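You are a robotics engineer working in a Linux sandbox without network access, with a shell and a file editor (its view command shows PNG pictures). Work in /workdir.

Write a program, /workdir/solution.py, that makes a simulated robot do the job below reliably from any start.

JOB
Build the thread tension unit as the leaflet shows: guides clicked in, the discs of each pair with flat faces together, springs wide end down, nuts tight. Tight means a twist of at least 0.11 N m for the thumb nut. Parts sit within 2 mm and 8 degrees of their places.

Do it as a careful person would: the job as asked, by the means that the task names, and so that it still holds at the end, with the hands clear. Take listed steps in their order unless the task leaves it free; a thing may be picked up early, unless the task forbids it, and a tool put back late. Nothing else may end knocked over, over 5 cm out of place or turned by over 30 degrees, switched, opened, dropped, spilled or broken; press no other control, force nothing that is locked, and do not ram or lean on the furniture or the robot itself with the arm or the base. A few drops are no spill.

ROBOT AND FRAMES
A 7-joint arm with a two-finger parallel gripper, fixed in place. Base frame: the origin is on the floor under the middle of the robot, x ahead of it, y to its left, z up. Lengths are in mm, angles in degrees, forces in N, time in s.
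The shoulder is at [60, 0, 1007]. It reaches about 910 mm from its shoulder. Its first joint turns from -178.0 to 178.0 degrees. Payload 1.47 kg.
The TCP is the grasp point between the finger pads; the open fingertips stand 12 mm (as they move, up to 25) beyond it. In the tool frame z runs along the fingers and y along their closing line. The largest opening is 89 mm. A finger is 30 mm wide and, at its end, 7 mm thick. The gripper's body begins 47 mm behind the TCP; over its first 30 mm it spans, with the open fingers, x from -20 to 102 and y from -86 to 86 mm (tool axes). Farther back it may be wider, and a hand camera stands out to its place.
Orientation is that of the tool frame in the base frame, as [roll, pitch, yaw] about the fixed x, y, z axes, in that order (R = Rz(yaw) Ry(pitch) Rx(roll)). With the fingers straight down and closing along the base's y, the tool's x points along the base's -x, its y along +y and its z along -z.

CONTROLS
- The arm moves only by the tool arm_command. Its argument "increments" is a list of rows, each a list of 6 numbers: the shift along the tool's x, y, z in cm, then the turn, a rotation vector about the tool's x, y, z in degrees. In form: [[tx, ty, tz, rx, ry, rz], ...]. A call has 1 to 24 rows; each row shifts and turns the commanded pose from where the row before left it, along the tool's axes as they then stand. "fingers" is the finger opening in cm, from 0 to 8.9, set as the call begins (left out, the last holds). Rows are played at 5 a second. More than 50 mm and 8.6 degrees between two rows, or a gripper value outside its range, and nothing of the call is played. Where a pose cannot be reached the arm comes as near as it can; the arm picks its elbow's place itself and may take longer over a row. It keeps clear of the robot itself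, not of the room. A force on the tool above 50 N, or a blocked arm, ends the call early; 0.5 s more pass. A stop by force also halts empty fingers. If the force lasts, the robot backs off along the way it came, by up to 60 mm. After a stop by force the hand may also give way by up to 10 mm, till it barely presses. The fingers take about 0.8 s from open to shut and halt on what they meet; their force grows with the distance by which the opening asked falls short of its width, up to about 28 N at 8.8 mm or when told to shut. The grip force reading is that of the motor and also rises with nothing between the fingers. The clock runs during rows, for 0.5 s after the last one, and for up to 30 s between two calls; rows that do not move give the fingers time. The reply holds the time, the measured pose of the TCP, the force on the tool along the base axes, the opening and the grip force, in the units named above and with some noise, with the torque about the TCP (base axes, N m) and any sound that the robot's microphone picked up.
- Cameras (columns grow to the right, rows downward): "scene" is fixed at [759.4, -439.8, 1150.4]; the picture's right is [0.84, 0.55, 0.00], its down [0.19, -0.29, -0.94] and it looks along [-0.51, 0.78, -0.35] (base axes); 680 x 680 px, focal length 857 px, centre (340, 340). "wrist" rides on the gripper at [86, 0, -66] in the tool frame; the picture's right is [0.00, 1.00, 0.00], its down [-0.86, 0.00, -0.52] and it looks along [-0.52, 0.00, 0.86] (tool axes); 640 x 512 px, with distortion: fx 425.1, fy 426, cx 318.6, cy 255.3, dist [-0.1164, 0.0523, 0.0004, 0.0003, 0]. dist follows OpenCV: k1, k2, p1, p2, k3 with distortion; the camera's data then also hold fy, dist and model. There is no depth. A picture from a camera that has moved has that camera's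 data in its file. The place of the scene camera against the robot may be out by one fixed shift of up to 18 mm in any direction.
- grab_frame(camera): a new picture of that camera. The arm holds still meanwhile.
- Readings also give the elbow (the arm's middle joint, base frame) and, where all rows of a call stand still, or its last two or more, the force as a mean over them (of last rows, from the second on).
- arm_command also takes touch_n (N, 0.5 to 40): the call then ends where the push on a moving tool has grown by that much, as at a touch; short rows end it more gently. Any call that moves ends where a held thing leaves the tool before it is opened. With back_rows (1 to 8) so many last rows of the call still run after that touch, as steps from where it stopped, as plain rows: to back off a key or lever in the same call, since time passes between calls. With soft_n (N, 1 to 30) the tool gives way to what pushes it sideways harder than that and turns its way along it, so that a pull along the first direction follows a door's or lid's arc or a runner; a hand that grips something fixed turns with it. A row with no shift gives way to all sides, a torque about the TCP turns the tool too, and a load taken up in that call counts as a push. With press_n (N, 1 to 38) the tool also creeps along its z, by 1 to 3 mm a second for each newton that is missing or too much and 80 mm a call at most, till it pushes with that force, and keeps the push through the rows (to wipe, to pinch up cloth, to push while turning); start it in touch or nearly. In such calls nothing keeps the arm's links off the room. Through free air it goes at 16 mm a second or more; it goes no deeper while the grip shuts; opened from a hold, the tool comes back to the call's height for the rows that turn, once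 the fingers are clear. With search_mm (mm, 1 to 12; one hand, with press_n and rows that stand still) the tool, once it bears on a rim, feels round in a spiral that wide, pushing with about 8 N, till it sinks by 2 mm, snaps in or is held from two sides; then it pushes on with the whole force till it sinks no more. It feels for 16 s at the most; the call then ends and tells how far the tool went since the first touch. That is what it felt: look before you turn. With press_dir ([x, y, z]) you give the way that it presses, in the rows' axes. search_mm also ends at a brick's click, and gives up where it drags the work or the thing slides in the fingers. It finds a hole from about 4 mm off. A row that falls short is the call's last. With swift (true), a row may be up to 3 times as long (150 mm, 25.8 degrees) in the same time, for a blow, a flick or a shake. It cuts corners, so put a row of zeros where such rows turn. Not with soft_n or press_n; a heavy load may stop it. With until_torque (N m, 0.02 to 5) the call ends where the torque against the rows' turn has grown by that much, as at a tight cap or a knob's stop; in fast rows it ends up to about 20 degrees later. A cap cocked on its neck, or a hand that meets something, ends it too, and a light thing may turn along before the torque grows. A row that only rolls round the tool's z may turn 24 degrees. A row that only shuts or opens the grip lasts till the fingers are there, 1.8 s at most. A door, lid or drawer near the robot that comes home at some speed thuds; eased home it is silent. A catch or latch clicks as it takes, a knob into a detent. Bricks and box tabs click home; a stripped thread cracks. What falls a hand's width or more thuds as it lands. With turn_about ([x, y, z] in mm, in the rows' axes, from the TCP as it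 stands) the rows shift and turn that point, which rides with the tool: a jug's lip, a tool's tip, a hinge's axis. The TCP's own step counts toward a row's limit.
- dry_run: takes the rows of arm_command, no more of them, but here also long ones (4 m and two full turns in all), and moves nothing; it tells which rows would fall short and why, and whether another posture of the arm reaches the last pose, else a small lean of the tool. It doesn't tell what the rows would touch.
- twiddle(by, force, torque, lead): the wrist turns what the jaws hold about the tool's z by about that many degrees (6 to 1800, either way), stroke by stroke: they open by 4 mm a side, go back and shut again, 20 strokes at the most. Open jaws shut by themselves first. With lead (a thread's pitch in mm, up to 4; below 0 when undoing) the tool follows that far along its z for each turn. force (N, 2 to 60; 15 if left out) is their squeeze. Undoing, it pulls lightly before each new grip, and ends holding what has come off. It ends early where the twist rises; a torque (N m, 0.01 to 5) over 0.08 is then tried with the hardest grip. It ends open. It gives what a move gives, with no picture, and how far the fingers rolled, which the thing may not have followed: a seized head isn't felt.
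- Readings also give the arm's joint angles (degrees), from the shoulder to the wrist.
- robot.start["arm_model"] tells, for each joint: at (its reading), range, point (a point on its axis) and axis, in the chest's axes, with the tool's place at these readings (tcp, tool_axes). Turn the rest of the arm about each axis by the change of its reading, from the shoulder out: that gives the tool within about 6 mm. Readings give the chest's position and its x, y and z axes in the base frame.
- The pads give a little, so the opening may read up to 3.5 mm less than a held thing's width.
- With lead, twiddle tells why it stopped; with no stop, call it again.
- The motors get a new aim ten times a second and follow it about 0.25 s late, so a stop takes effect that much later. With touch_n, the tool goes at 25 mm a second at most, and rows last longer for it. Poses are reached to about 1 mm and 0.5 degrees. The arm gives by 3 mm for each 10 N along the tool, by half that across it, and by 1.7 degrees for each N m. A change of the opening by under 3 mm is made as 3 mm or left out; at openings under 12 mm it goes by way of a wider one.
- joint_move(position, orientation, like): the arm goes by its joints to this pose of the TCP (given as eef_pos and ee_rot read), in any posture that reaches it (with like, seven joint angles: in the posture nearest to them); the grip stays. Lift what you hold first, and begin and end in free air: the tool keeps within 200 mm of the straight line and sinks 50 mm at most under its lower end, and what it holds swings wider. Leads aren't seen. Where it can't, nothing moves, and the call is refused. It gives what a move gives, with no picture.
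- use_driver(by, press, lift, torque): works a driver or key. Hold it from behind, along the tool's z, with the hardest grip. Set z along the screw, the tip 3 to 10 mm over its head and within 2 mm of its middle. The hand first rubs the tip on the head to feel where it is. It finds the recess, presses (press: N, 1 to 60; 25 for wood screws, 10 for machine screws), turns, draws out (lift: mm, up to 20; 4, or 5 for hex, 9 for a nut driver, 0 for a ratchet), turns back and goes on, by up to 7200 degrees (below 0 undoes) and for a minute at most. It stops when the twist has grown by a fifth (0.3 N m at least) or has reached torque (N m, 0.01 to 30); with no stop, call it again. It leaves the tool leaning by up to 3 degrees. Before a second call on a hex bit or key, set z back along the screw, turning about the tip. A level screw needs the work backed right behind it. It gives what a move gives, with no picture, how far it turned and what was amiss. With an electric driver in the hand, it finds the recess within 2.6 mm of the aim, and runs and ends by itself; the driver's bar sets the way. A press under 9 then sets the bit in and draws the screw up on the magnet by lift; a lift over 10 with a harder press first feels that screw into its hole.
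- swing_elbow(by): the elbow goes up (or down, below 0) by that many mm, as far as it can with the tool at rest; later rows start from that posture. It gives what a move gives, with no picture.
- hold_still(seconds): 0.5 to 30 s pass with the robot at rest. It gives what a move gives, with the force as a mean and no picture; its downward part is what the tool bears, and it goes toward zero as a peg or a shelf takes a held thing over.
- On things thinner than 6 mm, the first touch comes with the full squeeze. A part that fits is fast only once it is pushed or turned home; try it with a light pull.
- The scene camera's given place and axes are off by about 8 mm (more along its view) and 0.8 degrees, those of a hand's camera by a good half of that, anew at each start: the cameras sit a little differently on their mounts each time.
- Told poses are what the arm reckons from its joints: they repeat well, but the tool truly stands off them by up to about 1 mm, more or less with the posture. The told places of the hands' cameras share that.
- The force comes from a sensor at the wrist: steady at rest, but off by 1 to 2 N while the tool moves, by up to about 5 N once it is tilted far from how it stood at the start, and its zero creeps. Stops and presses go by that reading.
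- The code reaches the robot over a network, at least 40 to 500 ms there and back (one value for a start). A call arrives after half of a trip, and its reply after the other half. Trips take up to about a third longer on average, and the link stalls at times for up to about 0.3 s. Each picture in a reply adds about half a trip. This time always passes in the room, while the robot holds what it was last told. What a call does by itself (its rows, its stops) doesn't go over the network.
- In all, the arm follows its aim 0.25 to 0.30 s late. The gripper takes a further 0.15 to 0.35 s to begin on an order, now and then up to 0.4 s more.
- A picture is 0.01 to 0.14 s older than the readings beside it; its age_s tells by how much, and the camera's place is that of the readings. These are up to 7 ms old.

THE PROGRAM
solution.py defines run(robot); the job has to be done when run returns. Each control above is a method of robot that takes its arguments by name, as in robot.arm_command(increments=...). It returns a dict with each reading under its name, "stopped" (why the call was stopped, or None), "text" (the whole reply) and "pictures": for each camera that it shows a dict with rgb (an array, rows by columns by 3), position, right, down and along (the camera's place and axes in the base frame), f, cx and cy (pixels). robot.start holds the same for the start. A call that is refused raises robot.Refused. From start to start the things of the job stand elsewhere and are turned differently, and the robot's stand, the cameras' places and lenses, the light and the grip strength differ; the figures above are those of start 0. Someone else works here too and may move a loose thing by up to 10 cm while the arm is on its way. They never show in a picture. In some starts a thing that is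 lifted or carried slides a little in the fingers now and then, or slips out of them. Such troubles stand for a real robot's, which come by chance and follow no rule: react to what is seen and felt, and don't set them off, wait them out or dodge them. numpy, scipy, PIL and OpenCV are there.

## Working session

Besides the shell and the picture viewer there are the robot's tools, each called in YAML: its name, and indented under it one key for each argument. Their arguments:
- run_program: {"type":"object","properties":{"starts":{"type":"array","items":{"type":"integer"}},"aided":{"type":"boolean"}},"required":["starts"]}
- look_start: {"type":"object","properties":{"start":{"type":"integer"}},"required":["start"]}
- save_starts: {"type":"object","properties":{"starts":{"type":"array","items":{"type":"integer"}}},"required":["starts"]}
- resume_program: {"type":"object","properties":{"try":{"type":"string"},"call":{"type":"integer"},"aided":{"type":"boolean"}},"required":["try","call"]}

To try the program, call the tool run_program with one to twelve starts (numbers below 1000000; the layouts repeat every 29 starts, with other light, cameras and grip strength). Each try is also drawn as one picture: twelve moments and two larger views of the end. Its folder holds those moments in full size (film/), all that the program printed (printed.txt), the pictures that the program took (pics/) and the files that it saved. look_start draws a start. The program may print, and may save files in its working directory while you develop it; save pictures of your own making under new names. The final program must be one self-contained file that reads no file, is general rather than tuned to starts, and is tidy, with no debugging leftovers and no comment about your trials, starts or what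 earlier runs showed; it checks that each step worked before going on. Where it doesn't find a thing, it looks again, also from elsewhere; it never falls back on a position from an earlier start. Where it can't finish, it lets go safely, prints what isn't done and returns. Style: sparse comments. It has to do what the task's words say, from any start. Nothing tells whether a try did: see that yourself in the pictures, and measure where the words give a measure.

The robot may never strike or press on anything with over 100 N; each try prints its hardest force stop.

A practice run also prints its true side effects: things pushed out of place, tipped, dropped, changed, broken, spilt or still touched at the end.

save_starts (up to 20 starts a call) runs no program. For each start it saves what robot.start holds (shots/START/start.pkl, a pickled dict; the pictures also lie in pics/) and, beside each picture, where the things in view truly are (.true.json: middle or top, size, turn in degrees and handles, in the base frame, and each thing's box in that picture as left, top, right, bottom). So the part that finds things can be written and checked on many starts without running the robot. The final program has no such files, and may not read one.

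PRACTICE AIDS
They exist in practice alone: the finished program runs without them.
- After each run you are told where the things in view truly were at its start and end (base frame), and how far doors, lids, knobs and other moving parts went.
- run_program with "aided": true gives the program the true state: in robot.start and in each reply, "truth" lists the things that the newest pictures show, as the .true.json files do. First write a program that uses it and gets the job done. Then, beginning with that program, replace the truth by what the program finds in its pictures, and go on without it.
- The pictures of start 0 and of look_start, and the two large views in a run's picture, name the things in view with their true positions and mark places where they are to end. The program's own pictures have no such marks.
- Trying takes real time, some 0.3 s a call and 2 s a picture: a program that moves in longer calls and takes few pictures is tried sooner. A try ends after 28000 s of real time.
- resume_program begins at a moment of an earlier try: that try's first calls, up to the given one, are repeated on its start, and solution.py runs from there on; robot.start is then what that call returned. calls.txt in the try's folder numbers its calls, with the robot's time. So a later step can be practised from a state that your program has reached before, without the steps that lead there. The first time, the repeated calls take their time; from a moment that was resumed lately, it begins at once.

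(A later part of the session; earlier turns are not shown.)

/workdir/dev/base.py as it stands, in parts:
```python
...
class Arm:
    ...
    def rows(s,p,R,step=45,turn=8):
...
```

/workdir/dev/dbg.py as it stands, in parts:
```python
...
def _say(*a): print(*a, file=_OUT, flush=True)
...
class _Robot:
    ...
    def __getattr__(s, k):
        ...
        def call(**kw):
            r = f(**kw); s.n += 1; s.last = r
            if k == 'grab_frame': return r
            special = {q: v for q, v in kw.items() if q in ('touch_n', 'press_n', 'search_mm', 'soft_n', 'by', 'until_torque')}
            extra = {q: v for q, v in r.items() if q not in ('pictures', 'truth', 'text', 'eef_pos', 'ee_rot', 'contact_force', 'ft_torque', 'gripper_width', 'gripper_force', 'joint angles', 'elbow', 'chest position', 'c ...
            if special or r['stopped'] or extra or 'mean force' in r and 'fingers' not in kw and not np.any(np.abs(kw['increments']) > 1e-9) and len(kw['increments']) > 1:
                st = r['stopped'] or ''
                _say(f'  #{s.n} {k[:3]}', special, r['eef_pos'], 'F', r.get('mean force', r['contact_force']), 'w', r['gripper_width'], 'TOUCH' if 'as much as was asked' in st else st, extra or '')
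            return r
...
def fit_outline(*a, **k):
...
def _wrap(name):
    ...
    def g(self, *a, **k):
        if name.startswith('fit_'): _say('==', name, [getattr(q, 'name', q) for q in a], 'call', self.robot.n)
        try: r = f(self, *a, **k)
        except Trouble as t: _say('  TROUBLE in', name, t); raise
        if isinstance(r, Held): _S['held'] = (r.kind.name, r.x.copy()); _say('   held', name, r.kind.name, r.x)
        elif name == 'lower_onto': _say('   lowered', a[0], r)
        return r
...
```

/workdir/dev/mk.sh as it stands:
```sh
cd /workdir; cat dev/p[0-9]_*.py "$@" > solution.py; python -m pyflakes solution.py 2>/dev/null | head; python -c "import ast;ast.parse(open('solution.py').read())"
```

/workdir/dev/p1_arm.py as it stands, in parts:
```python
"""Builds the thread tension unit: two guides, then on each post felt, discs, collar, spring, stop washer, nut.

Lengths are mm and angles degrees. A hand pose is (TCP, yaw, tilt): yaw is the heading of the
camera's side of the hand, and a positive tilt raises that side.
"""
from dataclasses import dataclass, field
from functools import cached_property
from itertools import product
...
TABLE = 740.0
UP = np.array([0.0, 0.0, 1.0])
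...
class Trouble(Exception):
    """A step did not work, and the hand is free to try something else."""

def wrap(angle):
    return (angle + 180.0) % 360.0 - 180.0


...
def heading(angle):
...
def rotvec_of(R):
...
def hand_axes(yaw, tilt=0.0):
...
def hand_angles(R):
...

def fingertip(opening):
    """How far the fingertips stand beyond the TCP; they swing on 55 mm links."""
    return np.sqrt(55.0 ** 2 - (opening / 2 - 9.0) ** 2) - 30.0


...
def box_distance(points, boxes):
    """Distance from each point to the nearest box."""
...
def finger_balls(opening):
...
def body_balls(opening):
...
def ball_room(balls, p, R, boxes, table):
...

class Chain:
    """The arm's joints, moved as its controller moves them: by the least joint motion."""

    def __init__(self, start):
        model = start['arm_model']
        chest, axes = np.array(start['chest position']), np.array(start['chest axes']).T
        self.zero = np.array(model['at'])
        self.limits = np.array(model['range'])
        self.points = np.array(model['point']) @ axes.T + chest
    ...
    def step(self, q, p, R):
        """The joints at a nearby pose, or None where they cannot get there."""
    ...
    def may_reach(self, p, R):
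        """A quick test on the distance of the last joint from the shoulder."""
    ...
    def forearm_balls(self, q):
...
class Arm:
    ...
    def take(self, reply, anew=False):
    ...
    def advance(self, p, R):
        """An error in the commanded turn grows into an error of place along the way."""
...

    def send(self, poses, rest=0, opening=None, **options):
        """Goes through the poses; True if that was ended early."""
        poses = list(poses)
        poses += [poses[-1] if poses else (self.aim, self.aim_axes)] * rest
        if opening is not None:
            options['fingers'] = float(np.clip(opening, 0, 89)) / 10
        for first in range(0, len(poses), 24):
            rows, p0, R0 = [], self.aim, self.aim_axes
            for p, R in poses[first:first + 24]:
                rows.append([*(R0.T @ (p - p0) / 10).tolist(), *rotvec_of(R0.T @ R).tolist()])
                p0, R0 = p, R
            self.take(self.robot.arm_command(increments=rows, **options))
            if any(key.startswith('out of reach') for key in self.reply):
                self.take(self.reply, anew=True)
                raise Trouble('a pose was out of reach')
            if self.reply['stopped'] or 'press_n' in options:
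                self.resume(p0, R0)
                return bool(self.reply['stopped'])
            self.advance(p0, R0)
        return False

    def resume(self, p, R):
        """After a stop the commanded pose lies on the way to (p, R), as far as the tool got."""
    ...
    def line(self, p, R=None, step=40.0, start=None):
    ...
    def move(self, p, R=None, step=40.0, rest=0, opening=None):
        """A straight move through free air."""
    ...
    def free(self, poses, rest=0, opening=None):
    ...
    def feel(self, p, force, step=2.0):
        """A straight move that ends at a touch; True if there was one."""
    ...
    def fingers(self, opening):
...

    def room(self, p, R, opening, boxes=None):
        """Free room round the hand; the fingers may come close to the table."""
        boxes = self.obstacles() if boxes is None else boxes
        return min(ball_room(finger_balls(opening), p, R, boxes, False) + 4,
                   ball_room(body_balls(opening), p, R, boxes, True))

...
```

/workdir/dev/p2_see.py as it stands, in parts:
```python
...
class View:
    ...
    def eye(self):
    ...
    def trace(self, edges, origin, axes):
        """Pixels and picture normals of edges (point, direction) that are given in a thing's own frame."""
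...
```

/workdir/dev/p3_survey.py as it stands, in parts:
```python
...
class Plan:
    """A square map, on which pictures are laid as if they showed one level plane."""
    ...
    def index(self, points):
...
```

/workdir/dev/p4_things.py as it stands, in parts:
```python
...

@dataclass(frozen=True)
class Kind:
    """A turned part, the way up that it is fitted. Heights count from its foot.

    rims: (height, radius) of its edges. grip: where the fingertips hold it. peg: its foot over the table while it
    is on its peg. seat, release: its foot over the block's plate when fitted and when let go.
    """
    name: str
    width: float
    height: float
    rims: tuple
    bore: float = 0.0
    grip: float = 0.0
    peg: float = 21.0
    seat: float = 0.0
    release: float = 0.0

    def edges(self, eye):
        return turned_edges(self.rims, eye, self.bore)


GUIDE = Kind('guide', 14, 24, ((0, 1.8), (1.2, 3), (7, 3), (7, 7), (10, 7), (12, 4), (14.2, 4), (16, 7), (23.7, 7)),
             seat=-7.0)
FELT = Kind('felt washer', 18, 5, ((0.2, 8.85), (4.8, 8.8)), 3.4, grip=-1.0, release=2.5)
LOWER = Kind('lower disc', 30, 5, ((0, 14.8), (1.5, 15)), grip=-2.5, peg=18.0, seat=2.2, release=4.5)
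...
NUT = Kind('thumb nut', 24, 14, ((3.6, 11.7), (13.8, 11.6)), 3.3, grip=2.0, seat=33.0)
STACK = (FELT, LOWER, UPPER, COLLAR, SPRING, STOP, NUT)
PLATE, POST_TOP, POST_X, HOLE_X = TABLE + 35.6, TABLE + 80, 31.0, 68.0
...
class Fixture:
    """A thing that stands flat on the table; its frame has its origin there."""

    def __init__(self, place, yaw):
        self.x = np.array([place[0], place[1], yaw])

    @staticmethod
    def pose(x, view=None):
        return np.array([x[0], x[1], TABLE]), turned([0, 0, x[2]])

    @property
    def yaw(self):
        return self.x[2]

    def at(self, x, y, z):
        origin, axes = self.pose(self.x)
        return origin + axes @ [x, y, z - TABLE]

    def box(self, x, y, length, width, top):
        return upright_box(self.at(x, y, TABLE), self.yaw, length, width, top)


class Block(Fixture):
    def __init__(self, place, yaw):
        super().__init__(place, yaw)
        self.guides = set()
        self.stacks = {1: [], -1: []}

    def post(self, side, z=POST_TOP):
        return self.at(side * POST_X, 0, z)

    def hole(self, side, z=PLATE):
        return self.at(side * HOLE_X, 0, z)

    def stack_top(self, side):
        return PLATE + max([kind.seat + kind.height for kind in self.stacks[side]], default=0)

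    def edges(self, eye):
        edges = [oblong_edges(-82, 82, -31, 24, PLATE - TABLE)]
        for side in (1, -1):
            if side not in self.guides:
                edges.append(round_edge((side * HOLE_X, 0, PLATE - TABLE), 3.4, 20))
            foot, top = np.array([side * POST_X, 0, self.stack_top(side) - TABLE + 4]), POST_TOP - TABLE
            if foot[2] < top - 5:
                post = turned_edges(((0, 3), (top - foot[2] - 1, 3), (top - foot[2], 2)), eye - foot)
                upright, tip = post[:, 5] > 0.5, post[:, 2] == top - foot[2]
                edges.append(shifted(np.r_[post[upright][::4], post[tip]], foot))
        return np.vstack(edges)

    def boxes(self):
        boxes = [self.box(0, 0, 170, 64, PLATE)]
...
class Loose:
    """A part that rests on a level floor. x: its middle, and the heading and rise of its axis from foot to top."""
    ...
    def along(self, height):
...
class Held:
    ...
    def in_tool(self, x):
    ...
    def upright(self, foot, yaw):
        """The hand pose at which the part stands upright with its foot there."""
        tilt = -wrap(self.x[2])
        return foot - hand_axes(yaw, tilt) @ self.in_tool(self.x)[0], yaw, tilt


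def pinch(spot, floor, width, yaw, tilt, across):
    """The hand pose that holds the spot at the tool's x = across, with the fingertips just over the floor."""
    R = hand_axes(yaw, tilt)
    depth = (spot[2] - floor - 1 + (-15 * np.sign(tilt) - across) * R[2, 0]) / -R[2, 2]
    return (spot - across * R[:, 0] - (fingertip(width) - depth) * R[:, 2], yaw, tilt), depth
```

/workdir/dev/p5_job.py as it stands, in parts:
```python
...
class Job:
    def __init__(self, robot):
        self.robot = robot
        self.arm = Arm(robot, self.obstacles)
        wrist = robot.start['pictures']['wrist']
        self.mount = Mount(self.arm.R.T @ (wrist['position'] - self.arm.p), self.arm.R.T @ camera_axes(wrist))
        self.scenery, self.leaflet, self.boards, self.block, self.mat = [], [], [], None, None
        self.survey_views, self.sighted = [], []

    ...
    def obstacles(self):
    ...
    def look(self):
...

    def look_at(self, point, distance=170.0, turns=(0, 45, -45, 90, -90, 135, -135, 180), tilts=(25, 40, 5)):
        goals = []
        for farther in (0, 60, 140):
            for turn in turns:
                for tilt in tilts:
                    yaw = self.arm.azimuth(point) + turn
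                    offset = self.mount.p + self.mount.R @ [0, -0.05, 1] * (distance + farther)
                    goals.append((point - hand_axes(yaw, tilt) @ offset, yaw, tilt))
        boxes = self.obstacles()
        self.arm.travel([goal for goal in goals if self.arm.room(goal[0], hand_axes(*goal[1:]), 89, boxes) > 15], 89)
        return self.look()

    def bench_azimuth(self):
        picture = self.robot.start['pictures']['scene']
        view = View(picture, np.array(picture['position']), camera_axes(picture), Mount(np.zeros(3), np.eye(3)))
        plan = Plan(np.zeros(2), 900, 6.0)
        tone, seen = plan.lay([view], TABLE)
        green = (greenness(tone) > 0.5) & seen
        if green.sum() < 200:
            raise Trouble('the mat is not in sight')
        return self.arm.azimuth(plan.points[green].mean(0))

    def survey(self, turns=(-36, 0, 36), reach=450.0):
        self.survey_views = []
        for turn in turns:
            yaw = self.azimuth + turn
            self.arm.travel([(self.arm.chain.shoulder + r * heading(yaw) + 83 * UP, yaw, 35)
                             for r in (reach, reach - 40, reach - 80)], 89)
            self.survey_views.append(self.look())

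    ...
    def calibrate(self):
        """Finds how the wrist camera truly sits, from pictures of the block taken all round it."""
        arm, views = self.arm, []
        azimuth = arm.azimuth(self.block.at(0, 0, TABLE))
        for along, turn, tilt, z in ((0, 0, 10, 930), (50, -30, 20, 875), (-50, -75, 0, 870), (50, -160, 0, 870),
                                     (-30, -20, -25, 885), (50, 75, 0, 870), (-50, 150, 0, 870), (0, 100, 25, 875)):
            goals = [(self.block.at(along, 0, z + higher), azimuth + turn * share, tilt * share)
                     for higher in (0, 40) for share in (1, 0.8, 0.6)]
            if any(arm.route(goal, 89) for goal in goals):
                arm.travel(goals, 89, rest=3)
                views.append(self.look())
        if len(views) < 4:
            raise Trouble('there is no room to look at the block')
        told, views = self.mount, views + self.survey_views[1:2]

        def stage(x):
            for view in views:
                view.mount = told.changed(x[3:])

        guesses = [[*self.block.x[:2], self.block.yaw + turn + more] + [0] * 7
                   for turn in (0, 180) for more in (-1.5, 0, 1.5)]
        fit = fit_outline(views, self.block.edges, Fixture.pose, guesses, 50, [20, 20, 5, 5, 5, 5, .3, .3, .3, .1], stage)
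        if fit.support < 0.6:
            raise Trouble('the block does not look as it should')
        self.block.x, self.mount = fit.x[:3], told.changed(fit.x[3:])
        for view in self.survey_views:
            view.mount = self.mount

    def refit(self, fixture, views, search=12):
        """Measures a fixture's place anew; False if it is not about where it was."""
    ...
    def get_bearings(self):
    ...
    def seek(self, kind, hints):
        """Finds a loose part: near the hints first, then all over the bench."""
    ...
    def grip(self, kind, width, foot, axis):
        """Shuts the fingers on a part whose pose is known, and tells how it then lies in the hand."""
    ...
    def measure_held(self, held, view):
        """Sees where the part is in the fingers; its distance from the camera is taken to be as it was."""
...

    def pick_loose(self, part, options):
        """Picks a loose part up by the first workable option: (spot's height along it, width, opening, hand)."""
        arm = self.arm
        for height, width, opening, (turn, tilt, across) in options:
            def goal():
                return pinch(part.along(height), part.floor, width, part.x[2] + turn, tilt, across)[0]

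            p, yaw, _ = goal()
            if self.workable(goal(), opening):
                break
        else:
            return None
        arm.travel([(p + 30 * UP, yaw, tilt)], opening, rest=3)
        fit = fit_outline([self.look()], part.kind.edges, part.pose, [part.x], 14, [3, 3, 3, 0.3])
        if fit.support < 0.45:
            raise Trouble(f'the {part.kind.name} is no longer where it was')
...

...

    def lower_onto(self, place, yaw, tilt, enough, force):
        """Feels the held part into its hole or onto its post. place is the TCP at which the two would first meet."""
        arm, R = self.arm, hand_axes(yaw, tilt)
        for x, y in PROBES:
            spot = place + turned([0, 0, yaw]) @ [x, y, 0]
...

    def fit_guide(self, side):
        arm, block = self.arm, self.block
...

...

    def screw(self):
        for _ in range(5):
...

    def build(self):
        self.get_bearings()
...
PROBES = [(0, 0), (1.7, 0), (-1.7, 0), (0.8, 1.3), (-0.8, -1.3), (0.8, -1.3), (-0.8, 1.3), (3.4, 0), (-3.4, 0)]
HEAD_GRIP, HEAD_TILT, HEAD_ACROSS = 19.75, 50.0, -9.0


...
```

```bash
cd /workdir && python - <<'E'
s=open('dev/p1_arm.py').read()
s=s.replace('''"""Builds the thread tension unit: two guides, then on each post felt, discs, collar, spring, stop washer, nut.

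Lengths are mm and angles degrees. A hand pose is (TCP, yaw, tilt): yaw is the heading of the
camera's side of the hand, and a positive tilt raises that side.
"""
from dataclasses import dataclass, field
''','''"""Builds the thread tension unit: two guides, then on each post felt, discs, collar, spring, stop washer, nut.

Lengths are mm and angles degrees, in the robot's base frame unless said otherwise.
"""
from dataclasses import dataclass, replace
''')
s=s.replace('''def fingertip(opening):''','''@dataclass
class Hand:
    """yaw is the heading of the camera's side of the hand, and a positive tilt raises that side."""
    p: np.ndarray
    yaw: float
    tilt: float = 0.0
    opening: float = None

    @property
    def R(self):
        return hand_axes(self.yaw, self.tilt)

    def raised(self, by):
        return replace(self, p=self.p + by * UP)


def fingertip(opening):''')
s=s.replace('''            rows, p0, R0 = [], self.aim, self.aim_axes
            for p, R in poses[first:first + 24]:
                rows.append([*(R0.T @ (p - p0) / 10).tolist(), *rotvec_of(R0.T @ R).tolist()])
                p0, R0 = p, R
            self.take(self.robot.arm_command(increments=rows, **options))
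''','''            some = poses[first:first + 24]
            self.take(self.robot.arm_command(increments=self.rows(some), **options))
''').replace("self.resume(p0, R0)","self.resume(*some[-1])").replace("self.advance(p0, R0)\n        return False","self.advance(*some[-1])\n        return False")
s=s.replace('''    def send(self, poses''','''    def rows(self, poses):
        return [[*(R0.T @ (p - p0) / 10).tolist(), *rotvec_of(R0.T @ R).tolist()]
                for (p0, R0), (p, R) in zip([(self.aim, self.aim_axes)] + poses, poses)]

    def send(self, poses''')
a=s.index("    def room(self")
s=s[:a]+'''    @property
    def hand(self):
        return Hand(self.aim, *hand_angles(self.aim_axes), self.opening)

    def room(self, hand, boxes=None):
        return hand_room(hand.p, hand.R, self.opening if hand.opening is None else hand.opening,
                         boxes or self.obstacles())

    def arc(self, start, end):
        """Poses from one hand pose to another, round the shoulder and never through the last joint's end."""
        a, b = (np.array([np.hypot(*(hand.p - self.chain.shoulder)[:2]), self.azimuth(hand.p), hand.p[2],
                          wrap(hand.yaw - self.azimuth(hand.p)), hand.tilt]) for hand in (start, end))
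        d = b - a
        length = np.linalg.norm([d[0], np.radians(d[1]) * max(a[0], b[0]), d[2]])
        n = int(max(length / 45, np.hypot(d[1] + d[3], d[4]) / 8)) + 1
        return [(np.r_[(self.chain.shoulder + reach * heading(azimuth))[:2], z], hand_axes(azimuth + yaw, tilt))
                for reach, azimuth, z, yaw, tilt in a + d * np.arange(1, n + 1)[:, None] / n]

    def rehearse(self, q, poses, opening, margin, boxes):
        """The joints at the end of the poses, or None if the arm would fall short or come too near a thing."""
        if q is None or any(hand_room(p, R, opening, boxes) < margin for p, R in poses):
            return None
        for p, R in poses:
            q = self.chain.step(q, p, R)
            if q is None or ball_room(self.chain.forearm_balls(q), 0, np.eye(3), boxes, True) < 5:
                return None
        return q

    def playable(self, poses):
        stride = -(-len(poses) // 24)
        verdict = self.robot.dry_run(increments=self.rows(poses[::-stride][::-1])).get('would fall short')
        return not any(letter.isdigit() for letter in str(verdict))

    def route(self, goal, lift=0.0, clearance=5.0, ask=True):
        """The way up and the way on to `lift` over the goal, from where the hand can go straight down; or None."""
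        boxes, here = self.obstacles(), self.hand
        opening = here.opening if goal.opening is None else goal.opening
        end = replace(goal.raised(lift), opening=opening)
        if self.room(goal, boxes) < clearance or not self.chain.may_reach(goal.p, goal.R):
            return None
        last = self.line(goal.p, step=8, start=(end.p, end.R)) if lift else []
        first_room, last_room = (min(self.room(hand, boxes) - 1, 10) for hand in (here, end))
        lowest, tries = max(here.p[2], end.p[2]), 0
        for reach, z in product((None, 420.0), [lowest] + [z for z in (815, 865, 910, 970, 1060) if z > lowest + 5]):
            stops = [a, b] = [hand.raised(z - hand.p[2]) for hand in (here, end)]
            if reach:
                azimuth = self.azimuth((a.p + b.p) / 2)
                inner = np.r_[(self.chain.shoulder + reach * heading(azimuth))[:2], z]
                stops[1:1] = [Hand(inner, azimuth + hand.yaw - self.azimuth(hand.p), hand.tilt) for hand in (a, b)]
            up = self.arc(here, a) if z > here.p[2] + 1 else []
            across = [pose for u, v in zip(stops, stops[1:]) for pose in self.arc(u, v)]
            down = self.arc(b, end) if z > end.p[2] + 1 else []
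            widest = max(opening, here.opening)
            margin = min(first_room, last_room) if z == lowest and len(across) < 3 else 16
            if any(hand_room(p, R, widest, boxes) < margin for p, R in [(a.p, a.R)] + across):
                continue
            q = self.q
            for leg in ((up, here.opening, first_room), (across, widest, margin), (down, opening, last_room),
                        (last, opening, clearance)):
                q = self.rehearse(q, *leg, boxes)
            if q is not None and (not ask or self.playable(up + across + down + last)):
                return up, across, down
            tries += 1
            if tries == 5:
                break
        return None

    def travel(self, goals, lift=0.0, clearance=5.0, rest=3):
        """Goes to `lift` over the first goal that the arm can reach, and gives its number."""
        for attempt in range(2):
            for number, goal in enumerate(goals):
                way = self.route(goal, lift, clearance)
                if way:
                    up, across, down = way
                    if goal.opening is not None and abs(goal.opening - self.opening) > 1:
                        self.free(up)
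                        self.free(across, max(0, 4 - len(across)), goal.opening)
                        up = across = []
                    self.free(up + across + down, rest)
                    return number
            if attempt or not any(self.room(goal) >= clearance for goal in goals):
                break
            self.straighten()
        raise NoWay('there is no clear way for the arm')

    def straighten(self):
        """Rises to where there is room and takes the plain posture, elbow up."""
        azimuth = self.azimuth(self.aim)
        home = Hand(self.chain.shoulder + 380 * heading(azimuth) + 40 * UP, azimuth)
        for turn, tilt in ((0, 0), (self.hand.yaw - azimuth, 0), (self.hand.yaw - azimuth, self.hand.tilt)):
            way = self.route(replace(home, yaw=azimuth + turn, tilt=tilt))
            if way:
                self.free(sum(way, []))
                break
        else:
            if self.aim[2] < 930:
                return
        angles = Rotation.from_matrix(home.R).as_euler('xyz', degrees=True)
        try:
            self.take(self.robot.joint_move(position=home.p.tolist(), orientation=angles.tolist(),
                                            like=[azimuth, -20.0, 0.0, 120.0, 0.0, 80.0, 0.0]), anew=True)
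        except self.robot.Refused:
            pass
'''
s=s.replace('''class Chain:''','''def hand_room(p, R, opening, boxes):
    """Free room round the hand; the fingers count as 4 mm thinner and may come close to the table."""
    return min(ball_room(finger_balls(opening), p, R, boxes, False) + 4, ball_room(body_balls(opening), p, R, boxes, True))


class Chain:''')
s=s.replace('''def wrap(angle):''','''class NoWay(Trouble):
    """The arm cannot get to any of the poses that would do."""


def wrap(angle):''')
open('dev/p1_arm.py','w').write(s)

s=open('dev/p4_things.py').read()
s=s.replace("        return foot - hand_axes(yaw, tilt) @ self.in_tool(self.x)[0], yaw, tilt","        return Hand(foot - hand_axes(yaw, tilt) @ self.in_tool(self.x)[0], yaw, tilt)")
a=s.index("def pinch(")
s=s[:a]+'''@dataclass
class Pinch:
    """A way to take a loose part: by the spot at this height of its axis, which comes to the tool's x = across."""
    height: float
    width: float
    opening: float
    turn: float
    tilt: float = 0.0
    across: float = 0.0

    def depth(self, part):
        """How far the spot lies behind the fingertips when these are just over the floor."""
        sine, cosine = np.sin(np.radians(self.tilt)), np.cos(np.radians(self.tilt))
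        return (part.along(self.height)[2] - part.floor - 1 - (15 * np.sign(self.tilt) + self.across) * sine) / cosine

    def hand(self, part):
        R = hand_axes(part.x[2] + self.turn, self.tilt)
        p = part.along(self.height) - R @ [self.across, 0, fingertip(self.width) - self.depth(part)]
        return Hand(p, part.x[2] + self.turn, self.tilt, self.opening)


BY_THE_HEAD = [Pinch(19.75, 14, opening, 180, 50, -9) for opening in (26, 20)]
'''
open('dev/p4_things.py','w').write(s)

s=open('dev/p5_job.py').read()
a=s.index("    def look_at("); b=s.index("    def bench_azimuth")
s=s[:a]+'''    def look_at(self, point, distance=170.0, turns=(0, 45, -45, 90, -90, 135, -135, 180), tilts=(25, 40, 5)):
        goals = []
        for farther, turn, tilt in product((0, 60, 140), turns, tilts):
            yaw = self.arm.azimuth(point) + turn
            offset = self.mount.p + self.mount.R @ [0, -0.05, 1] * (distance + farther)
            goals.append(Hand(point - hand_axes(yaw, tilt) @ offset, yaw, tilt, 89))
        self.arm.travel(goals, clearance=15)
        return self.look()

'''+s[b:]
s=s.replace('''            self.arm.travel([(self.arm.chain.shoulder + r * heading(yaw) + 83 * UP, yaw, 35)
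                             for r in (reach, reach - 40, reach - 80)], 89)''','''            self.arm.travel([Hand(self.arm.chain.shoulder + r * heading(yaw) + 83 * UP, yaw, 35, 89)
                             for r in (reach, reach - 40, reach - 80)])''')
s=s.replace('''            goals = [(self.block.at(along, 0, z + higher), azimuth + turn * share, tilt * share)
                     for higher in (0, 40) for share in (1, 0.8, 0.6)]
            if any(arm.route(goal, 89) for goal in goals):
                arm.travel(goals, 89, rest=3)
                views.append(self.look())
''','''            with suppress(NoWay):
                arm.travel([Hand(self.block.at(along, 0, z + higher), azimuth + turn * share, tilt * share, 89)
                            for higher in (0, 40) for share in (1, 0.8, 0.6)], clearance=15)
                views.append(self.look())
''')
a=s.index("    def pick_loose("); b=s.index("    def lower_onto(")
s=s[:a]+'''    def pick_loose(self, part, pinches):
        """Picks a loose part up by the first of the pinches that the arm can do."""
        arm = self.arm
        pinch = pinches[arm.travel([pinch.hand(part) for pinch in pinches], lift=30)]
        fit = fit_outline([self.look()], part.kind.edges, part.pose, [part.x], 14, [3, 3, 3, 0.01])
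        if fit.support < 0.45:
            raise Trouble(f'the {part.kind.name} is no longer where it was')
        part.x = fit.x
        hand = pinch.hand(part)
        arm.move(hand.p + 7 * UP, hand.R, rest=2)
        if arm.feel(hand.p, 4) and arm.p[2] > hand.p[2] + 2:
            raise Trouble(f'the fingers cannot get down to the {part.kind.name}')
        held = self.grip(part.kind, pinch.width, part.along(0), part.pose(part.x)[1][:, 2])
        arm.move(arm.aim + 35 * UP, rest=2)
        return held, pinch

    def plain_pinches(self, part):
        """Ways to pick up a lying guide, the most upright and most centred first."""
        def cost(pinch):
            away = abs(wrap(part.x[2] + pinch.turn - self.arm.azimuth(part.centre)))
            return (4 * (pinch.width > 14) + abs(pinch.tilt) / 8 + abs(pinch.across) / 3 + away / 90 +
                    15 / (pinch.opening - pinch.width))

        pinches = [Pinch(height, width, width + gap, turn, tilt, across)
                   for height, width, turn in ((16, 14, 0), (16, 14, 180), (12, 24, 90), (12, 24, -90))
                   for tilt, across, gap in product((0, 15, -15, 30, -30, 45), (0, 5, -5, 10, -10, 13, -13), (12, 5))]
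        return sorted((pinch for pinch in pinches if pinch.depth(part) > 3), key=cost)

    def lay_out(self, part):
        """Moves a guide to a free place, turned so that the hand can come at it from its head."""
        arm = self.arm
        _, pinch = self.pick_loose(part, self.plain_pinches(part))
        cells = Plan(self.mat.centre, 380, 20.0).points.reshape(-1, 3)
        cells = cells[(np.abs((cells - self.mat.centre) @ self.mat.axes)[:, :2] < self.mat.half[:2] - 50).all(1)]
        reach = np.linalg.norm((cells - arm.chain.shoulder)[:, :2], axis=1)
        worth = np.minimum(box_distance(cells + (TABLE + 10) * UP, self.obstacles()), 80) - 0.1 * np.abs(reach - 450)
        for cell, turn in product(cells[np.argsort(-worth)[:25]], (0, 40, -40, 80, -80, 120, -120)):
            laid = Loose(GUIDE, TABLE, np.array([*cell[:2], arm.azimuth(cell) + 180 + turn, 0]))
            down = pinch.hand(Loose(GUIDE, TABLE, np.r_[laid.x[:3], part.x[3]])).raised(0.5)
            if arm.room(down) > 10 and arm.route(BY_THE_HEAD[0].hand(laid), 30, 10, ask=False):
                with suppress(NoWay):
                    arm.travel([replace(down, opening=None)], lift=30, rest=0)
                    arm.move(down.p + 8 * UP, rest=1)
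                    arm.feel(down.p, 3)
                    arm.fingers(arm.opening + 10)
                    arm.move(arm.aim + 35 * UP)
                    return laid.centre
        raise Trouble('there is no free place for a guide')

    def take_guide(self):
        """Takes a guide by its head with the hand leaning over, so that a quarter turn stands it up."""
        hints = self.sighted[:1]
        for _ in range(4):
            part = self.seek(GUIDE, hints)
            if abs(part.x[3]) < 8:
                part.x[3] = 0
                with suppress(NoWay):
                    return self.pick_loose(part, BY_THE_HEAD)[0]
            hints = [self.lay_out(part)]
        raise Trouble('a guide does not lie so that it can be taken')

'''+s[b:]
s=s.replace('''    def lower_onto(self, place, yaw, tilt, enough, force):
        """Feels the held part into its hole or onto its post. place is the TCP at which the two would first meet."""
        arm, R = self.arm, hand_axes(yaw, tilt)
''','''    def lower_onto(self, hand, enough, force):
        """Feels the held part into its hole or onto its post, from the hand's pose at which the two first meet."""
        arm, place, yaw, R = self.arm, hand.p, hand.yaw, hand.R
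''')
a=s.index("    def fit_guide("); b=s.index("    def screw(")
s=s[:a]+'''    def come_over(self, goals, lift):
        """Takes the hand over the best of these poses: one with room round it, and with the least turn of the wrist."""
        arm, boxes = self.arm, self.obstacles()
        goals = sorted(goals, key=lambda goal: abs(wrap(goal.yaw - arm.azimuth(goal.p))) / 60 - min(arm.room(goal, boxes), 12))
        return goals[arm.travel(goals, lift)]

    def fit_guide(self, side):
        arm, block = self.arm, self.block
        held = self.take_guide()
        self.measure_held(held, self.look())
        goals = [held.upright(block.hole(side, PLATE + 2), yaw) for yaw in range(0, 360, 15)]
        yaw = self.come_over([goal for goal in goals if arm.room(replace(goal, opening=24)) > 5], 28).yaw
        view = self.look()
        if not self.refit(block, [view]):
            raise Trouble('the block is no longer where it was')
        self.measure_held(held, view)
        self.lower_onto(held.upright(block.hole(side), yaw), 1.8, 5)
        arm.fingers(24)
        arm.move(arm.aim + 35 * UP)
        block.guides.add(side)
        self.click(side)

    def seated(self, kind, view, foot):
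        """How far over its seat a part sits, or None if it is not seen there."""
        pose = lambda x, view: (foot + x[0] * UP, np.eye(3))
        fit = fit_outline([view], kind.edges, pose, [[z] for z in range(-2, 8)], 0)
        return fit.x[0] if fit.support > 0.35 else None

    def click(self, side):
        arm, block = self.arm, self.block
        home = block.hole(side, PLATE + 17 + fingertip(0))
        self.come_over([Hand(home + 12 * UP, block.yaw + turn, 0, 0) for turn in range(0, 360, 45)], 24)
        self.seated(GUIDE, self.look(), block.hole(side, PLATE - 7))
        arm.move(home + 9 * UP, rest=1)
        if not arm.feel(home - 3 * UP, 3, step=1.5):
            raise Trouble('there is no guide in the hole')
        for force in (15, 26, 38):
            arm.send([], rest=6, press_n=force)
            if arm.heard:
                break
        arm.move(np.r_[arm.p[:2], home[2] + 36], rest=2)
        self.seated(GUIDE, self.look(), block.hole(side, PLATE - 7))

    def take_from_peg(self, kind):
        arm = self.arm
        board, peg = next((board, peg) for board in self.boards for peg in board.parts if board.parts[peg] is kind)

        def place():
            return board.at(*peg, TABLE + kind.peg + kind.grip + fingertip(kind.width))

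        board.parts[peg] = None
        try:
            self.come_over([Hand(place(), board.yaw + turn, 0, kind.width + 10) for turn in range(0, 360, 30)], 30)
        finally:
            board.parts[peg] = kind
        view = self.look()
        if not self.refit(board, [view]):
            raise Trouble('a peg board is no longer where it was')
        foot = board.at(*peg, TABLE + kind.peg)
        self.seated(kind, view, foot)
        arm.move(place() + (kind.height - kind.grip + 3) * UP, rest=2)
        if arm.feel(place(), 5, step=3) and arm.p[2] > place()[2] + 1.5:
            raise Trouble(f'the fingers cannot get down to the {kind.name}')
        held = self.grip(kind, kind.width, foot, UP)
        held.x[2] = 0
        board.parts[peg] = None
        arm.move(arm.aim + 12 * UP, step=4)
        arm.move(arm.aim + 23 * UP, rest=2)
        return held

    def fit_part(self, kind, side):
        arm, block = self.arm, self.block
        held = self.take_from_peg(kind)
        self.measure_held(held, self.look())
        lowest = POST_TOP if kind is NUT else PLATE + kind.release
        goals = [held.upright(block.post(side, lowest + 12), block.yaw + turn)
                 for turn in (0, 180, 30, -30, 150, -150, 60, -60, 120, -120)]
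        yaw = self.come_over(goals, POST_TOP + 8 - lowest).yaw
        view = self.look()
        if not self.refit(block, [view]):
            raise Trouble('the block is no longer where it was')
        self.measure_held(held, view)
        hand = held.upright(block.post(side), yaw)
        if kind is NUT:
            arm.move(hand.p + 2.5 * UP, rest=3)
            arm.feel(hand.p - 6 * UP, 4, step=0.8)
            self.screw()
        else:
            self.lower_onto(hand, 7 if kind is LOWER else 4, 8)
            bottom = hand.p[2] - (POST_TOP - lowest)
            for _ in range(3):
                if not arm.feel(np.r_[arm.aim[:2], bottom], 6, step=2.5) or arm.p[2] < bottom + 3:
                    break
                arm.send([], rest=3)
            arm.fingers(kind.width + 8)
        arm.move(np.r_[arm.aim[:2], POST_TOP + 45], rest=2)
        self.seated(kind, self.look(), block.post(side, PLATE + kind.seat))
        block.stacks[side].append(kind)

'''+s[b:]
s=s.replace("HEAD_GRIP, HEAD_TILT, HEAD_ACROSS = 19.75, 50.0, -9.0\n","")
open('dev/p5_job.py','w').write(s)
s=open('dev/p1_arm.py').read().replace("from dataclasses","from contextlib import suppress\nfrom dataclasses",1); open('dev/p1_arm.py','w').write(s)
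s=open('dev/dbg.py').read()
s=s.replace("            if k == 'grab_frame': return r\n","""            if k == 'grab_frame': return r
            if k == 'dry_run':
                if any(c.isdigit() for c in r['text']) or not _S.get('dry'): _say('  dry', r['text'][:150])
                _S['dry'] = 1; return r
            if k == 'joint_move': _say('  joint_move')
""").replace("a[0], r)","a[0].p, round(r, 1))")
open('dev/dbg.py','w').write(s)
E
sh dev/mk.sh dev/dbg.py
```

```text
(no output)
```

run_program:
  starts: [0]
  aided: true

```text
start 0: the program ran to its end; ended at 82 s after 50 calls; force stops 0; side effects: none; picture: runs/013_start0/film.png
truly, at the start (base frame, mm): tension block middle [349.0, 209.0, 780.0], turned 39.0 degrees; felt washer middle [153.0, 460.0, 763.0], turned 141.0 degrees; tension disc middle [158.0, 379.0, 760.0], turned 141.0 degrees; tension disc middle [73.0, 449.0, 763.0], turned 141.0 degrees; brass collar middle [196.0, 426.0, 763.0], turned 141.0 degrees; cone spring middle [201.0, 344.0, 768.0], turned 141.0 degrees; stop washer middle [111.0, 495.0, 763.0], turned 141.0 degrees; felt washer middle [526.0, 127.0, 763.0], turned 141.0 degrees; tension disc middle [521.0, 208.0, 760.0], turned 141.0 degrees; tension disc middle [606.0, 138.0, 763.0], turned 141.0 degrees; brass collar middle [483.0, 161.0, 763.0], turned 141.0 degrees; cone spring middle [568.0, 92.0, 768.0], turned 141.0 degrees; stop washer middle [611.0, 57.0, 763.0], turned 141.0 degrees; thumb nut middle [116.0, 414.0, 768.0], turned 141.0 degrees; thread guide middle [283.0, 307.0, 747.0], turned -69.0 degrees; thumb nut middle [564.0, 173.0, 768.0], turned 141.0 degrees
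truly, at the end (base frame, mm): tension block middle [349.0, 209.0, 780.0], turned 39.0 degrees; felt washer middle [153.0, 460.0, 763.0], turned 141.0 degrees; tension disc middle [158.0, 379.0, 760.0], turned 141.0 degrees; tension disc middle [73.0, 449.0, 763.0], turned 141.0 degrees; brass collar middle [196.0, 426.0, 763.0], turned 141.0 degrees; cone spring middle [201.0, 344.0, 768.0], turned 141.0 degrees; stop washer middle [111.0, 495.0, 763.0], turned 141.0 degrees; felt washer middle [526.0, 127.0, 763.0], turned 141.0 degrees; tension disc middle [521.0, 208.0, 760.0], turned 141.0 degrees; tension disc middle [606.0, 138.0, 763.0], turned 141.0 degrees; brass collar middle [483.0, 161.0, 763.0], turned 141.0 degrees; cone spring middle [568.0, 92.0, 768.0], turned 141.0 degrees; stop washer middle [611.0, 57.0, 763.0], turned 141.0 degrees; thumb nut middle [116.0, 414.0, 768.0], turned 141.0 degrees; thread guide middle [298.0, 373.0, 747.0], turned 24.0 degrees; thumb nut middle [564.0, 173.0, 768.0], turned 141.0 degrees
Not done: the fingers missed the guide
```

```bash
cd /workdir && python dev/tr.py 013 0 | grep -v "pic[0-9] " | cut -c1-250; tail -14 runs/013_start0/calls.txt | tr '\n' ';'
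```

```text
#36 pic10 _look2<calibrate [348.6 202.9 875.] [135. 25.] w 88.9 t 56
 fit calibrate [349.1 210.33 39.39 3.36 -2.94 4.86 -0.06 0.04 -0.25 -0.02] 0.93 1952
 fit refit [156.81 420.64 320.81] 0.93 847
 fit refit [567.01 131.78 140.8] 0.89 1253
== fit_guide [1] call 36
#39 pic11 _look2<look_at [256.4 276.2 824.5] [55. 25.] w 88.9 t 62 | true [283, 307, 747] tilt 90 tool [3.9, 4.5, 87.3]
 fit recognise [284.03 307.6 111.28 -0.55] 0.88 142
 dry would fall short: row 11 (row 11: the arm would meet the robot's body; short by 3.0 mm and 7.0 degrees; another posture of the arm reaches the last po
#45 pic12 _look2<pick_loose [276.9 325. 798.2] [-69. 50.] w 25.8 t 73 | true [283, 307, 747] tilt 90 tool [-26.9, 0.7, 47.5]
 fit pick_loose [284.26 307.14 110.92 -0.] 0.87 141
 #47 arm {'touch_n': 4} [276.8, 325.6, 768.6] F [0.8, -2.3, 1.7] w 25.8
 TROUBLE in grip the fingers missed the guide
 TROUBLE in fit_guide the fingers missed the guide
37 58.2 s dry_run;38 62.4 s arm_command;39 62.7 s grab_frame;40 63.4 s dry_run;41 63.7 s dry_run;42 65.0 s arm_command;43 71.0 s arm_command;44 73.0 s arm_command;45 73.3 s grab_frame;46 75.0 s arm_command;47 76.7 s arm_command;48 78.6 s arm_command;49 80.7 s arm_command;50 82.2 s arm_command;
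```

```bash
cd /workdir && python - <<'E'
s=open('dev/p5_job.py').read()
a=s.index("    def build(self):"); b=s.index("\n\nPROBES")
s=s[:a]+'''    def get_clear(self):
        self.arm.move(self.arm.aim + 30 * UP, step=15, rest=2)

    def persist(self, step, *arguments):
        for attempts_left in range(4, -1, -1):
            try:
                return step(*arguments)
            except Trouble:
                if not attempts_left or 5 < self.arm.opening and self.arm.reply['gripper_force'] > 15:
                    raise
                self.get_clear()

    def build(self):
        self.get_bearings()
        for side in (1, -1):
            self.persist(self.fit_guide, side)
        for kind in STACK:
            for side in (1, -1):
                self.persist(self.fit_part, kind, side)
'''+s[b:]
s=s.replace('''            part = self.seek(GUIDE, hints)
''','''            part = self.seek(GUIDE, hints)
            self.last_seen = [part.centre]
''').replace("hints = self.sighted[:1]\n","hints = self.last_seen or self.sighted[:1]\n").replace("self.survey_views, self.sighted = [], []","self.survey_views, self.sighted, self.last_seen = [], [], []")
s=s.replace("        block.guides.add(side)\n","        block.guides.add(side)\n        self.last_seen = []\n")
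open('dev/p5_job.py','w').write(s)
E
sh dev/mk.sh dev/dbg.py
```

```text
(no output)
```

run_program:
  starts: [0]
  aided: true

```text
start 0: the program ran to its end; ended at 963 s after 417 calls; force stops 1, the hardest at 50 N; side effects: none; picture: runs/014_start0/film.png
truly, at the start (base frame, mm): tension block middle [349.0, 209.0, 780.0], turned 39.0 degrees; felt washer middle [153.0, 460.0, 763.0], turned 141.0 degrees; tension disc middle [158.0, 379.0, 760.0], turned 141.0 degrees; tension disc middle [73.0, 449.0, 763.0], turned 141.0 degrees; brass collar middle [196.0, 426.0, 763.0], turned 141.0 degrees; cone spring middle [201.0, 344.0, 768.0], turned 141.0 degrees; stop washer middle [111.0, 495.0, 763.0], turned 141.0 degrees; felt washer middle [526.0, 127.0, 763.0], turned 141.0 degrees; tension disc middle [521.0, 208.0, 760.0], turned 141.0 degrees; tension disc middle [606.0, 138.0, 763.0], turned 141.0 degrees; brass collar middle [483.0, 161.0, 763.0], turned 141.0 degrees; cone spring middle [568.0, 92.0, 768.0], turned 141.0 degrees; stop washer middle [611.0, 57.0, 763.0], turned 141.0 degrees; thumb nut middle [116.0, 414.0, 768.0], turned 141.0 degrees; thread guide middle [283.0, 307.0, 747.0], turned -69.0 degrees; thumb nut middle [564.0, 173.0, 768.0], turned 141.0 degrees
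truly, at the end (base frame, mm): tension block middle [349.0, 209.0, 780.0], turned 39.0 degrees; tension disc middle [372.0, 231.0, 780.0], turned 91.0 degrees; tension disc middle [372.0, 231.0, 785.0], turned 102.0 degrees; brass collar middle [372.0, 230.0, 787.0], turned 130.0 degrees; cone spring middle [371.0, 231.0, 797.0], turned 133.0 degrees; stop washer middle [372.0, 231.0, 806.0], turned 129.0 degrees; tension disc middle [324.0, 191.0, 780.0], turned 162.0 degrees; tension disc middle [325.0, 191.0, 785.0], turned 160.0 degrees; brass collar middle [325.0, 191.0, 787.0], turned 130.0 degrees; cone spring middle [324.0, 191.0, 797.0], turned 130.0 degrees; stop washer middle [325.0, 191.0, 806.0], turned 128.0 degrees; thumb nut middle [372.0, 230.0, 815.0], turned 100.0 degrees; thread guide middle [401.0, 254.0, 781.0], turned 28.0 degrees; thumb nut middle [324.0, 191.0, 815.0], turned -28.0 degrees; thread guide middle [296.0, 167.0, 781.0], turned -57.0 degrees; peg board middle [566.0, 132.0, 754.0], turned -39.0 degrees
```

```bash
cd /workdir
python dev/tr.py 014 11 | sed 's/_look2<//; s/ arm / /; s/look<//' | cut -c1-210 | awk 'NR<=92'
```

```text
#39 pic11 look_at [257.7 275.1 823.9] [55. 25.] w 88.9 t 62 | true [283, 307, 747] tilt 90 tool [4.2, 2.7, 86.9]
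 fit recognise [284.01 307.61 110.98 -0.7] 0.91 142
 dry would fall short: row 8 (row 8: the would meet the robot's body; short by 3.0 mm and 7.0 degrees; another posture of the arm reaches the last pose
#45 pic12 pick_loose [277.1 325.6 798.7] [-69. 50.] w 25.8 t 73 | true [283, 307, 747] tilt 90 tool [-27.0, 1.1, 48.2]
 fit pick_loose [284.18 307.3 111.07 -0.] 0.87 141
 #47 {'touch_n': 4} [277.5, 325.1, 768.8] F [0.8, -2.4, 2.0] w 25.8
 held grip guide [-4.58 28.71 40.1]
#51 pic13 fit_guide [277.6 324.7 803.7] [-69. 50.] w 14.1 t 81 | true [283, 307, 782] tilt 90 tool [-4.7, 1.3, 28.1]
 fit measure_held [0.29 1.71] 0.85 98
#54 pic14 fit_guide [421.1 264. 836.5] [30. -40.] w 14.1 t 87 | true [401, 253, 817] tilt 1 tool [-4.9, -0.4, 29.7]
 fit refit [348.67 209.94 39.32] 0.88 208
 fit measure_held [0.28 0.94] 0.79 96
 #56 {'touch_n': 5} [421.0, 264.4, 803.5] F [0.9, 0.3, 2.4] w 14.1
 lowered [420.33 264.03 806.61] 3.1
 #62 {} [401.9, 252.8, 852.8] F [-0.45, -0.26, -0.1] w 0.0
#63 pic15 click [401.9 252.8 852.8] [39. -0.] w 0.0 t 100 | true [400, 254, 782] tilt 0 tool [-0.5, -2.4, 70.8]
 fit seated [0.63] 0.69 86
 #65 {'touch_n': 3} [402.1, 253.2, 818.9] F [-0.5, -0.2, 0.7] w 0.0 TOUCH
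 #66 {'press_n': 15} [402.6, 253.0, 817.6] F [-3.89, -3.73, 13.25] w 0.0 {'heard': 'snap'}
#68 pic16 click [401.7 252.8 845.7] [39. -0.] w 0.0 t 108 | true [401, 254, 781] tilt 0 tool [0.3, -1.0, 64.7]
 fit seated [-0.41] 0.69 86
== fit_guide [-1] call 68
#72 pic17 look_at [430.7 269.5 823.9] [36. 25.] w 88.9 t 112 | true [401, 254, 781] tilt 0 tool [-48.1, -5.2, 24.9]
 fit recognise [457.63 298.78 348.38 0.14] 0.91 151
#77 pic18 pick_loose [476. 294.2 798.3] [169. 50.] w 25.8 t 121 | true [401, 254, 781] tilt 0 tool [29.0, -54.3, 61.2]
 fit pick_loose [457.2 297.92 348.08 -0.] 0.91 141
 #79 {'touch_n': 4} [475.7, 294.7, 768.9] F [0.7, 0.3, 0.4] w 25.8
 held grip guide [-4.14 29.03 40.2]
#83 pic19 fit_guide [475.4 293.8 803.9] [168. 50.] w 14.1 t 130 | true [401, 254, 781] tilt 0 tool [24.2, -54.4, 64.0]
 fit measure_held [0.47 0.79] 0.73 95
#87 pic20 fit_guide [315.3 155.7 837.5] [-30. -40.] w 14.1 t 139
 fit refit [349.26 209.88 39.39] 0.88 130
 fit measure_held [0.43 0.29] 0.64 95
 #89 {'touch_n': 5} [316.2, 155.0, 804.8] F [1.4, 0.9, 0.5] w 14.1 stopped in row 8: the force on the tool passed its limit at 50 N (the readings are from after the stop); the commanded pose is now the measured
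 lowered [315.68 155.77 807.1] 2.3
 #95 {} [296.7, 167.4, 853.4] F [-0.5, -0.06, 0.4] w 0.0
#96 pic21 click [296.7 167.4 853.4] [39. -0.] w 0.0 t 153
 fit seated [1.65] 0.4 86
 #98 {'touch_n': 3} [296.8, 166.3, 818.9] F [-0.3, 0.1, 1.3] w 0.0 TOUCH
 #99 {'press_n': 15} [297.4, 166.4, 817.7] F [-4.2, -3.3, 13.72] w 0.0 {'heard': 'snap'}
#101 pic22 click [296.6 166.3 846.6] [39. -0.] w 0.0 t 161
 fit seated [0.97] 0.41 86
== fit_part ['felt washer', 1] call 101
#106 pic23 take_from_peg [154.5 461.6 815.] [51. -0.] w 28.1 t 169 | true [153, 460, 763] tilt 0 tool [-2.1, -0.3, 52.0]
 fit refit [156.57 420.6 320.77] 0.79 503
 fit seated [0.18] 0.85 67
 #108 {'touch_n': 5} [154.6, 461.6, 784.7] F [-0.5, -0.3, 0.2] w 28.1
 held grip felt washer [-0.48 21.4 0.1]
#113 pic24 fit_part [154.8 461.5 820.9] [51. -0.] w 17.9 t 179 | true [153, 461, 799] tilt 0 tool [-1.5, -1.2, 21.9]
 fit measure_held [-0.04 1.3] 0.56 41
#116 pic25 fit_part [373.6 229.2 863.2] [39. 0.] w 17.9 t 183 | true [372, 229, 842] tilt 1 tool [-1.4, -0.9, 21.2]
 fit refit [349.08 210.2 39.28] 0.86 153
 fit measure_held [-0.02 0.92] 0.51 41
 #120 {'touch_n': 8} [373.8, 230.9, 838.3] F [-0.7, -0.4, 0.3] w 17.9
 lowered [373.45 230.13 843.9] 5.6
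 #121 {'touch_n': 6} [373.6, 230.5, 802.1] F [-0.6, -0.5, 0.4] w 17.9
#124 pic26 fit_part [373.4 230.4 865.3] [39. 0.] w 25.8 t 199 | true [373, 230, 778] tilt 0 tool [-0.7, -0.1, 87.3]
 fit seated [-0.79] 0.88 67
== fit_part ['felt washer', -1] call 124
#128 pic27 take_from_peg [526.3 126. 815.] [51. -0.] w 28.9 t 204 | true [526, 127, 763] tilt 0 tool [0.7, -0.8, 52.0]
 fit refit [566.48 131.76 140.71] 0.74 537
 fit seated [-0.12] 0.73 67
 #130 {'touch_n': 5} [526.2, 126.2, 785.4] F [-0.5, -0.3, 0.2] w 28.9
 held grip felt washer [-0.22 21.9 0.1]
#135 pic28 fit_part [526.5 126.1 820.9] [51. -0.] w 17.9 t 213 | true [526, 127, 799] tilt 0 tool [0.4, -0.9, 21.9]
 fit measure_held [-0.07 0.72] 0.6 42
#138 pic29 fit_part [325.1 190.6 864.6] [39. -0.] w 17.9 t 217 | true [324, 191, 843] tilt 0 tool [-0.6, -0.9, 21.6]
 fit refit [348.82 210.34 39.34] 0.91 146
 fit measure_held [-0.09 0.73] 0.64 42
 #140 {'touch_n': 8} [325.2, 190.8, 839.2] F [-0.9, -0.6, 0.2] w 17.9
 lowered [325.02 190.83 844.4] 5.2
 #141 {'touch_n': 6} [325.6, 190.9, 803.3] F [-0.6, -0.6, 0.3] w 17.9
#144 pic30 fit_part [325.2 190.8 865.5] [39. -0.] w 25.8 t 230 | true [325, 191, 778] tilt 0 tool [0.1, 0.2, 87.5]
 fit seated [-0.44] 0.81 68
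== fit_part ['lower disc', 1] call 144
#148 pic31 take_from_peg [159.1 380. 810.3] [81. 0.] w 39.9 t 235 | true [158, 379, 760] tilt 180 tool [-1.3, -1.1, 50.3]
 fit refit [156.82 420.15 320.68] 0.79 336
 fit seated [0.13] 0.81 59
 #150 {'touch_n': 5} [159.2, 379.8, 780.8] F [-0.4, -0.4, 0.4] w 39.9
 held grip lower disc [-0.34 20.5 -0.1]
#155 pic32 fit_part [158.9 379.6 815.5] [81. 0.] w 30.0 t 245 | true [158, 379, 795] tilt 180 tool [-0.8, -0.9, 20.5]
 fit measure_held [0.02 0.21] 0.74 42
#158 pic33 fit_part [373.6 230.2 863.4] [39. -0.] w 30.0 t 249 | true [372, 230, 843] tilt 180 tool [-1.3, -0.8, 20.4]
 fit refit [349.06 210.03 39.35] 0.88 157
 fit measure_held [0.56 -3.61] 0.74 43
 #162 {'touch_n': 8} [373.7, 229.5, 835.0] F [-0.7, -0.1, 0.1] w 30.0
 lowered [373.29 229.9 843.] 8.0
 #163 {'touch_n': 6} [374.1, 229.7, 828.7] F [-0.8, -0.4, 0.8] w 30.0 TOUCH
 #164 {} [374.1, 229.8, 828.7] F [-0.73, -0.27, 0.16] w 30.0
 #165 {'touch_n': 6} [374.1, 229.8, 828.6] F [-1.1, -0.1, 0.1] w 30.0 TOUCH
 #166 {} [374.1, 229.8, 828.7] F [-1.03, -0.31, 0.07] w 30.0
 #167 {'touch_n': 6} [374.1, 229.9, 828.2] F [-0.9, -0.2, 0.1] w 30.0 TOUCH
```

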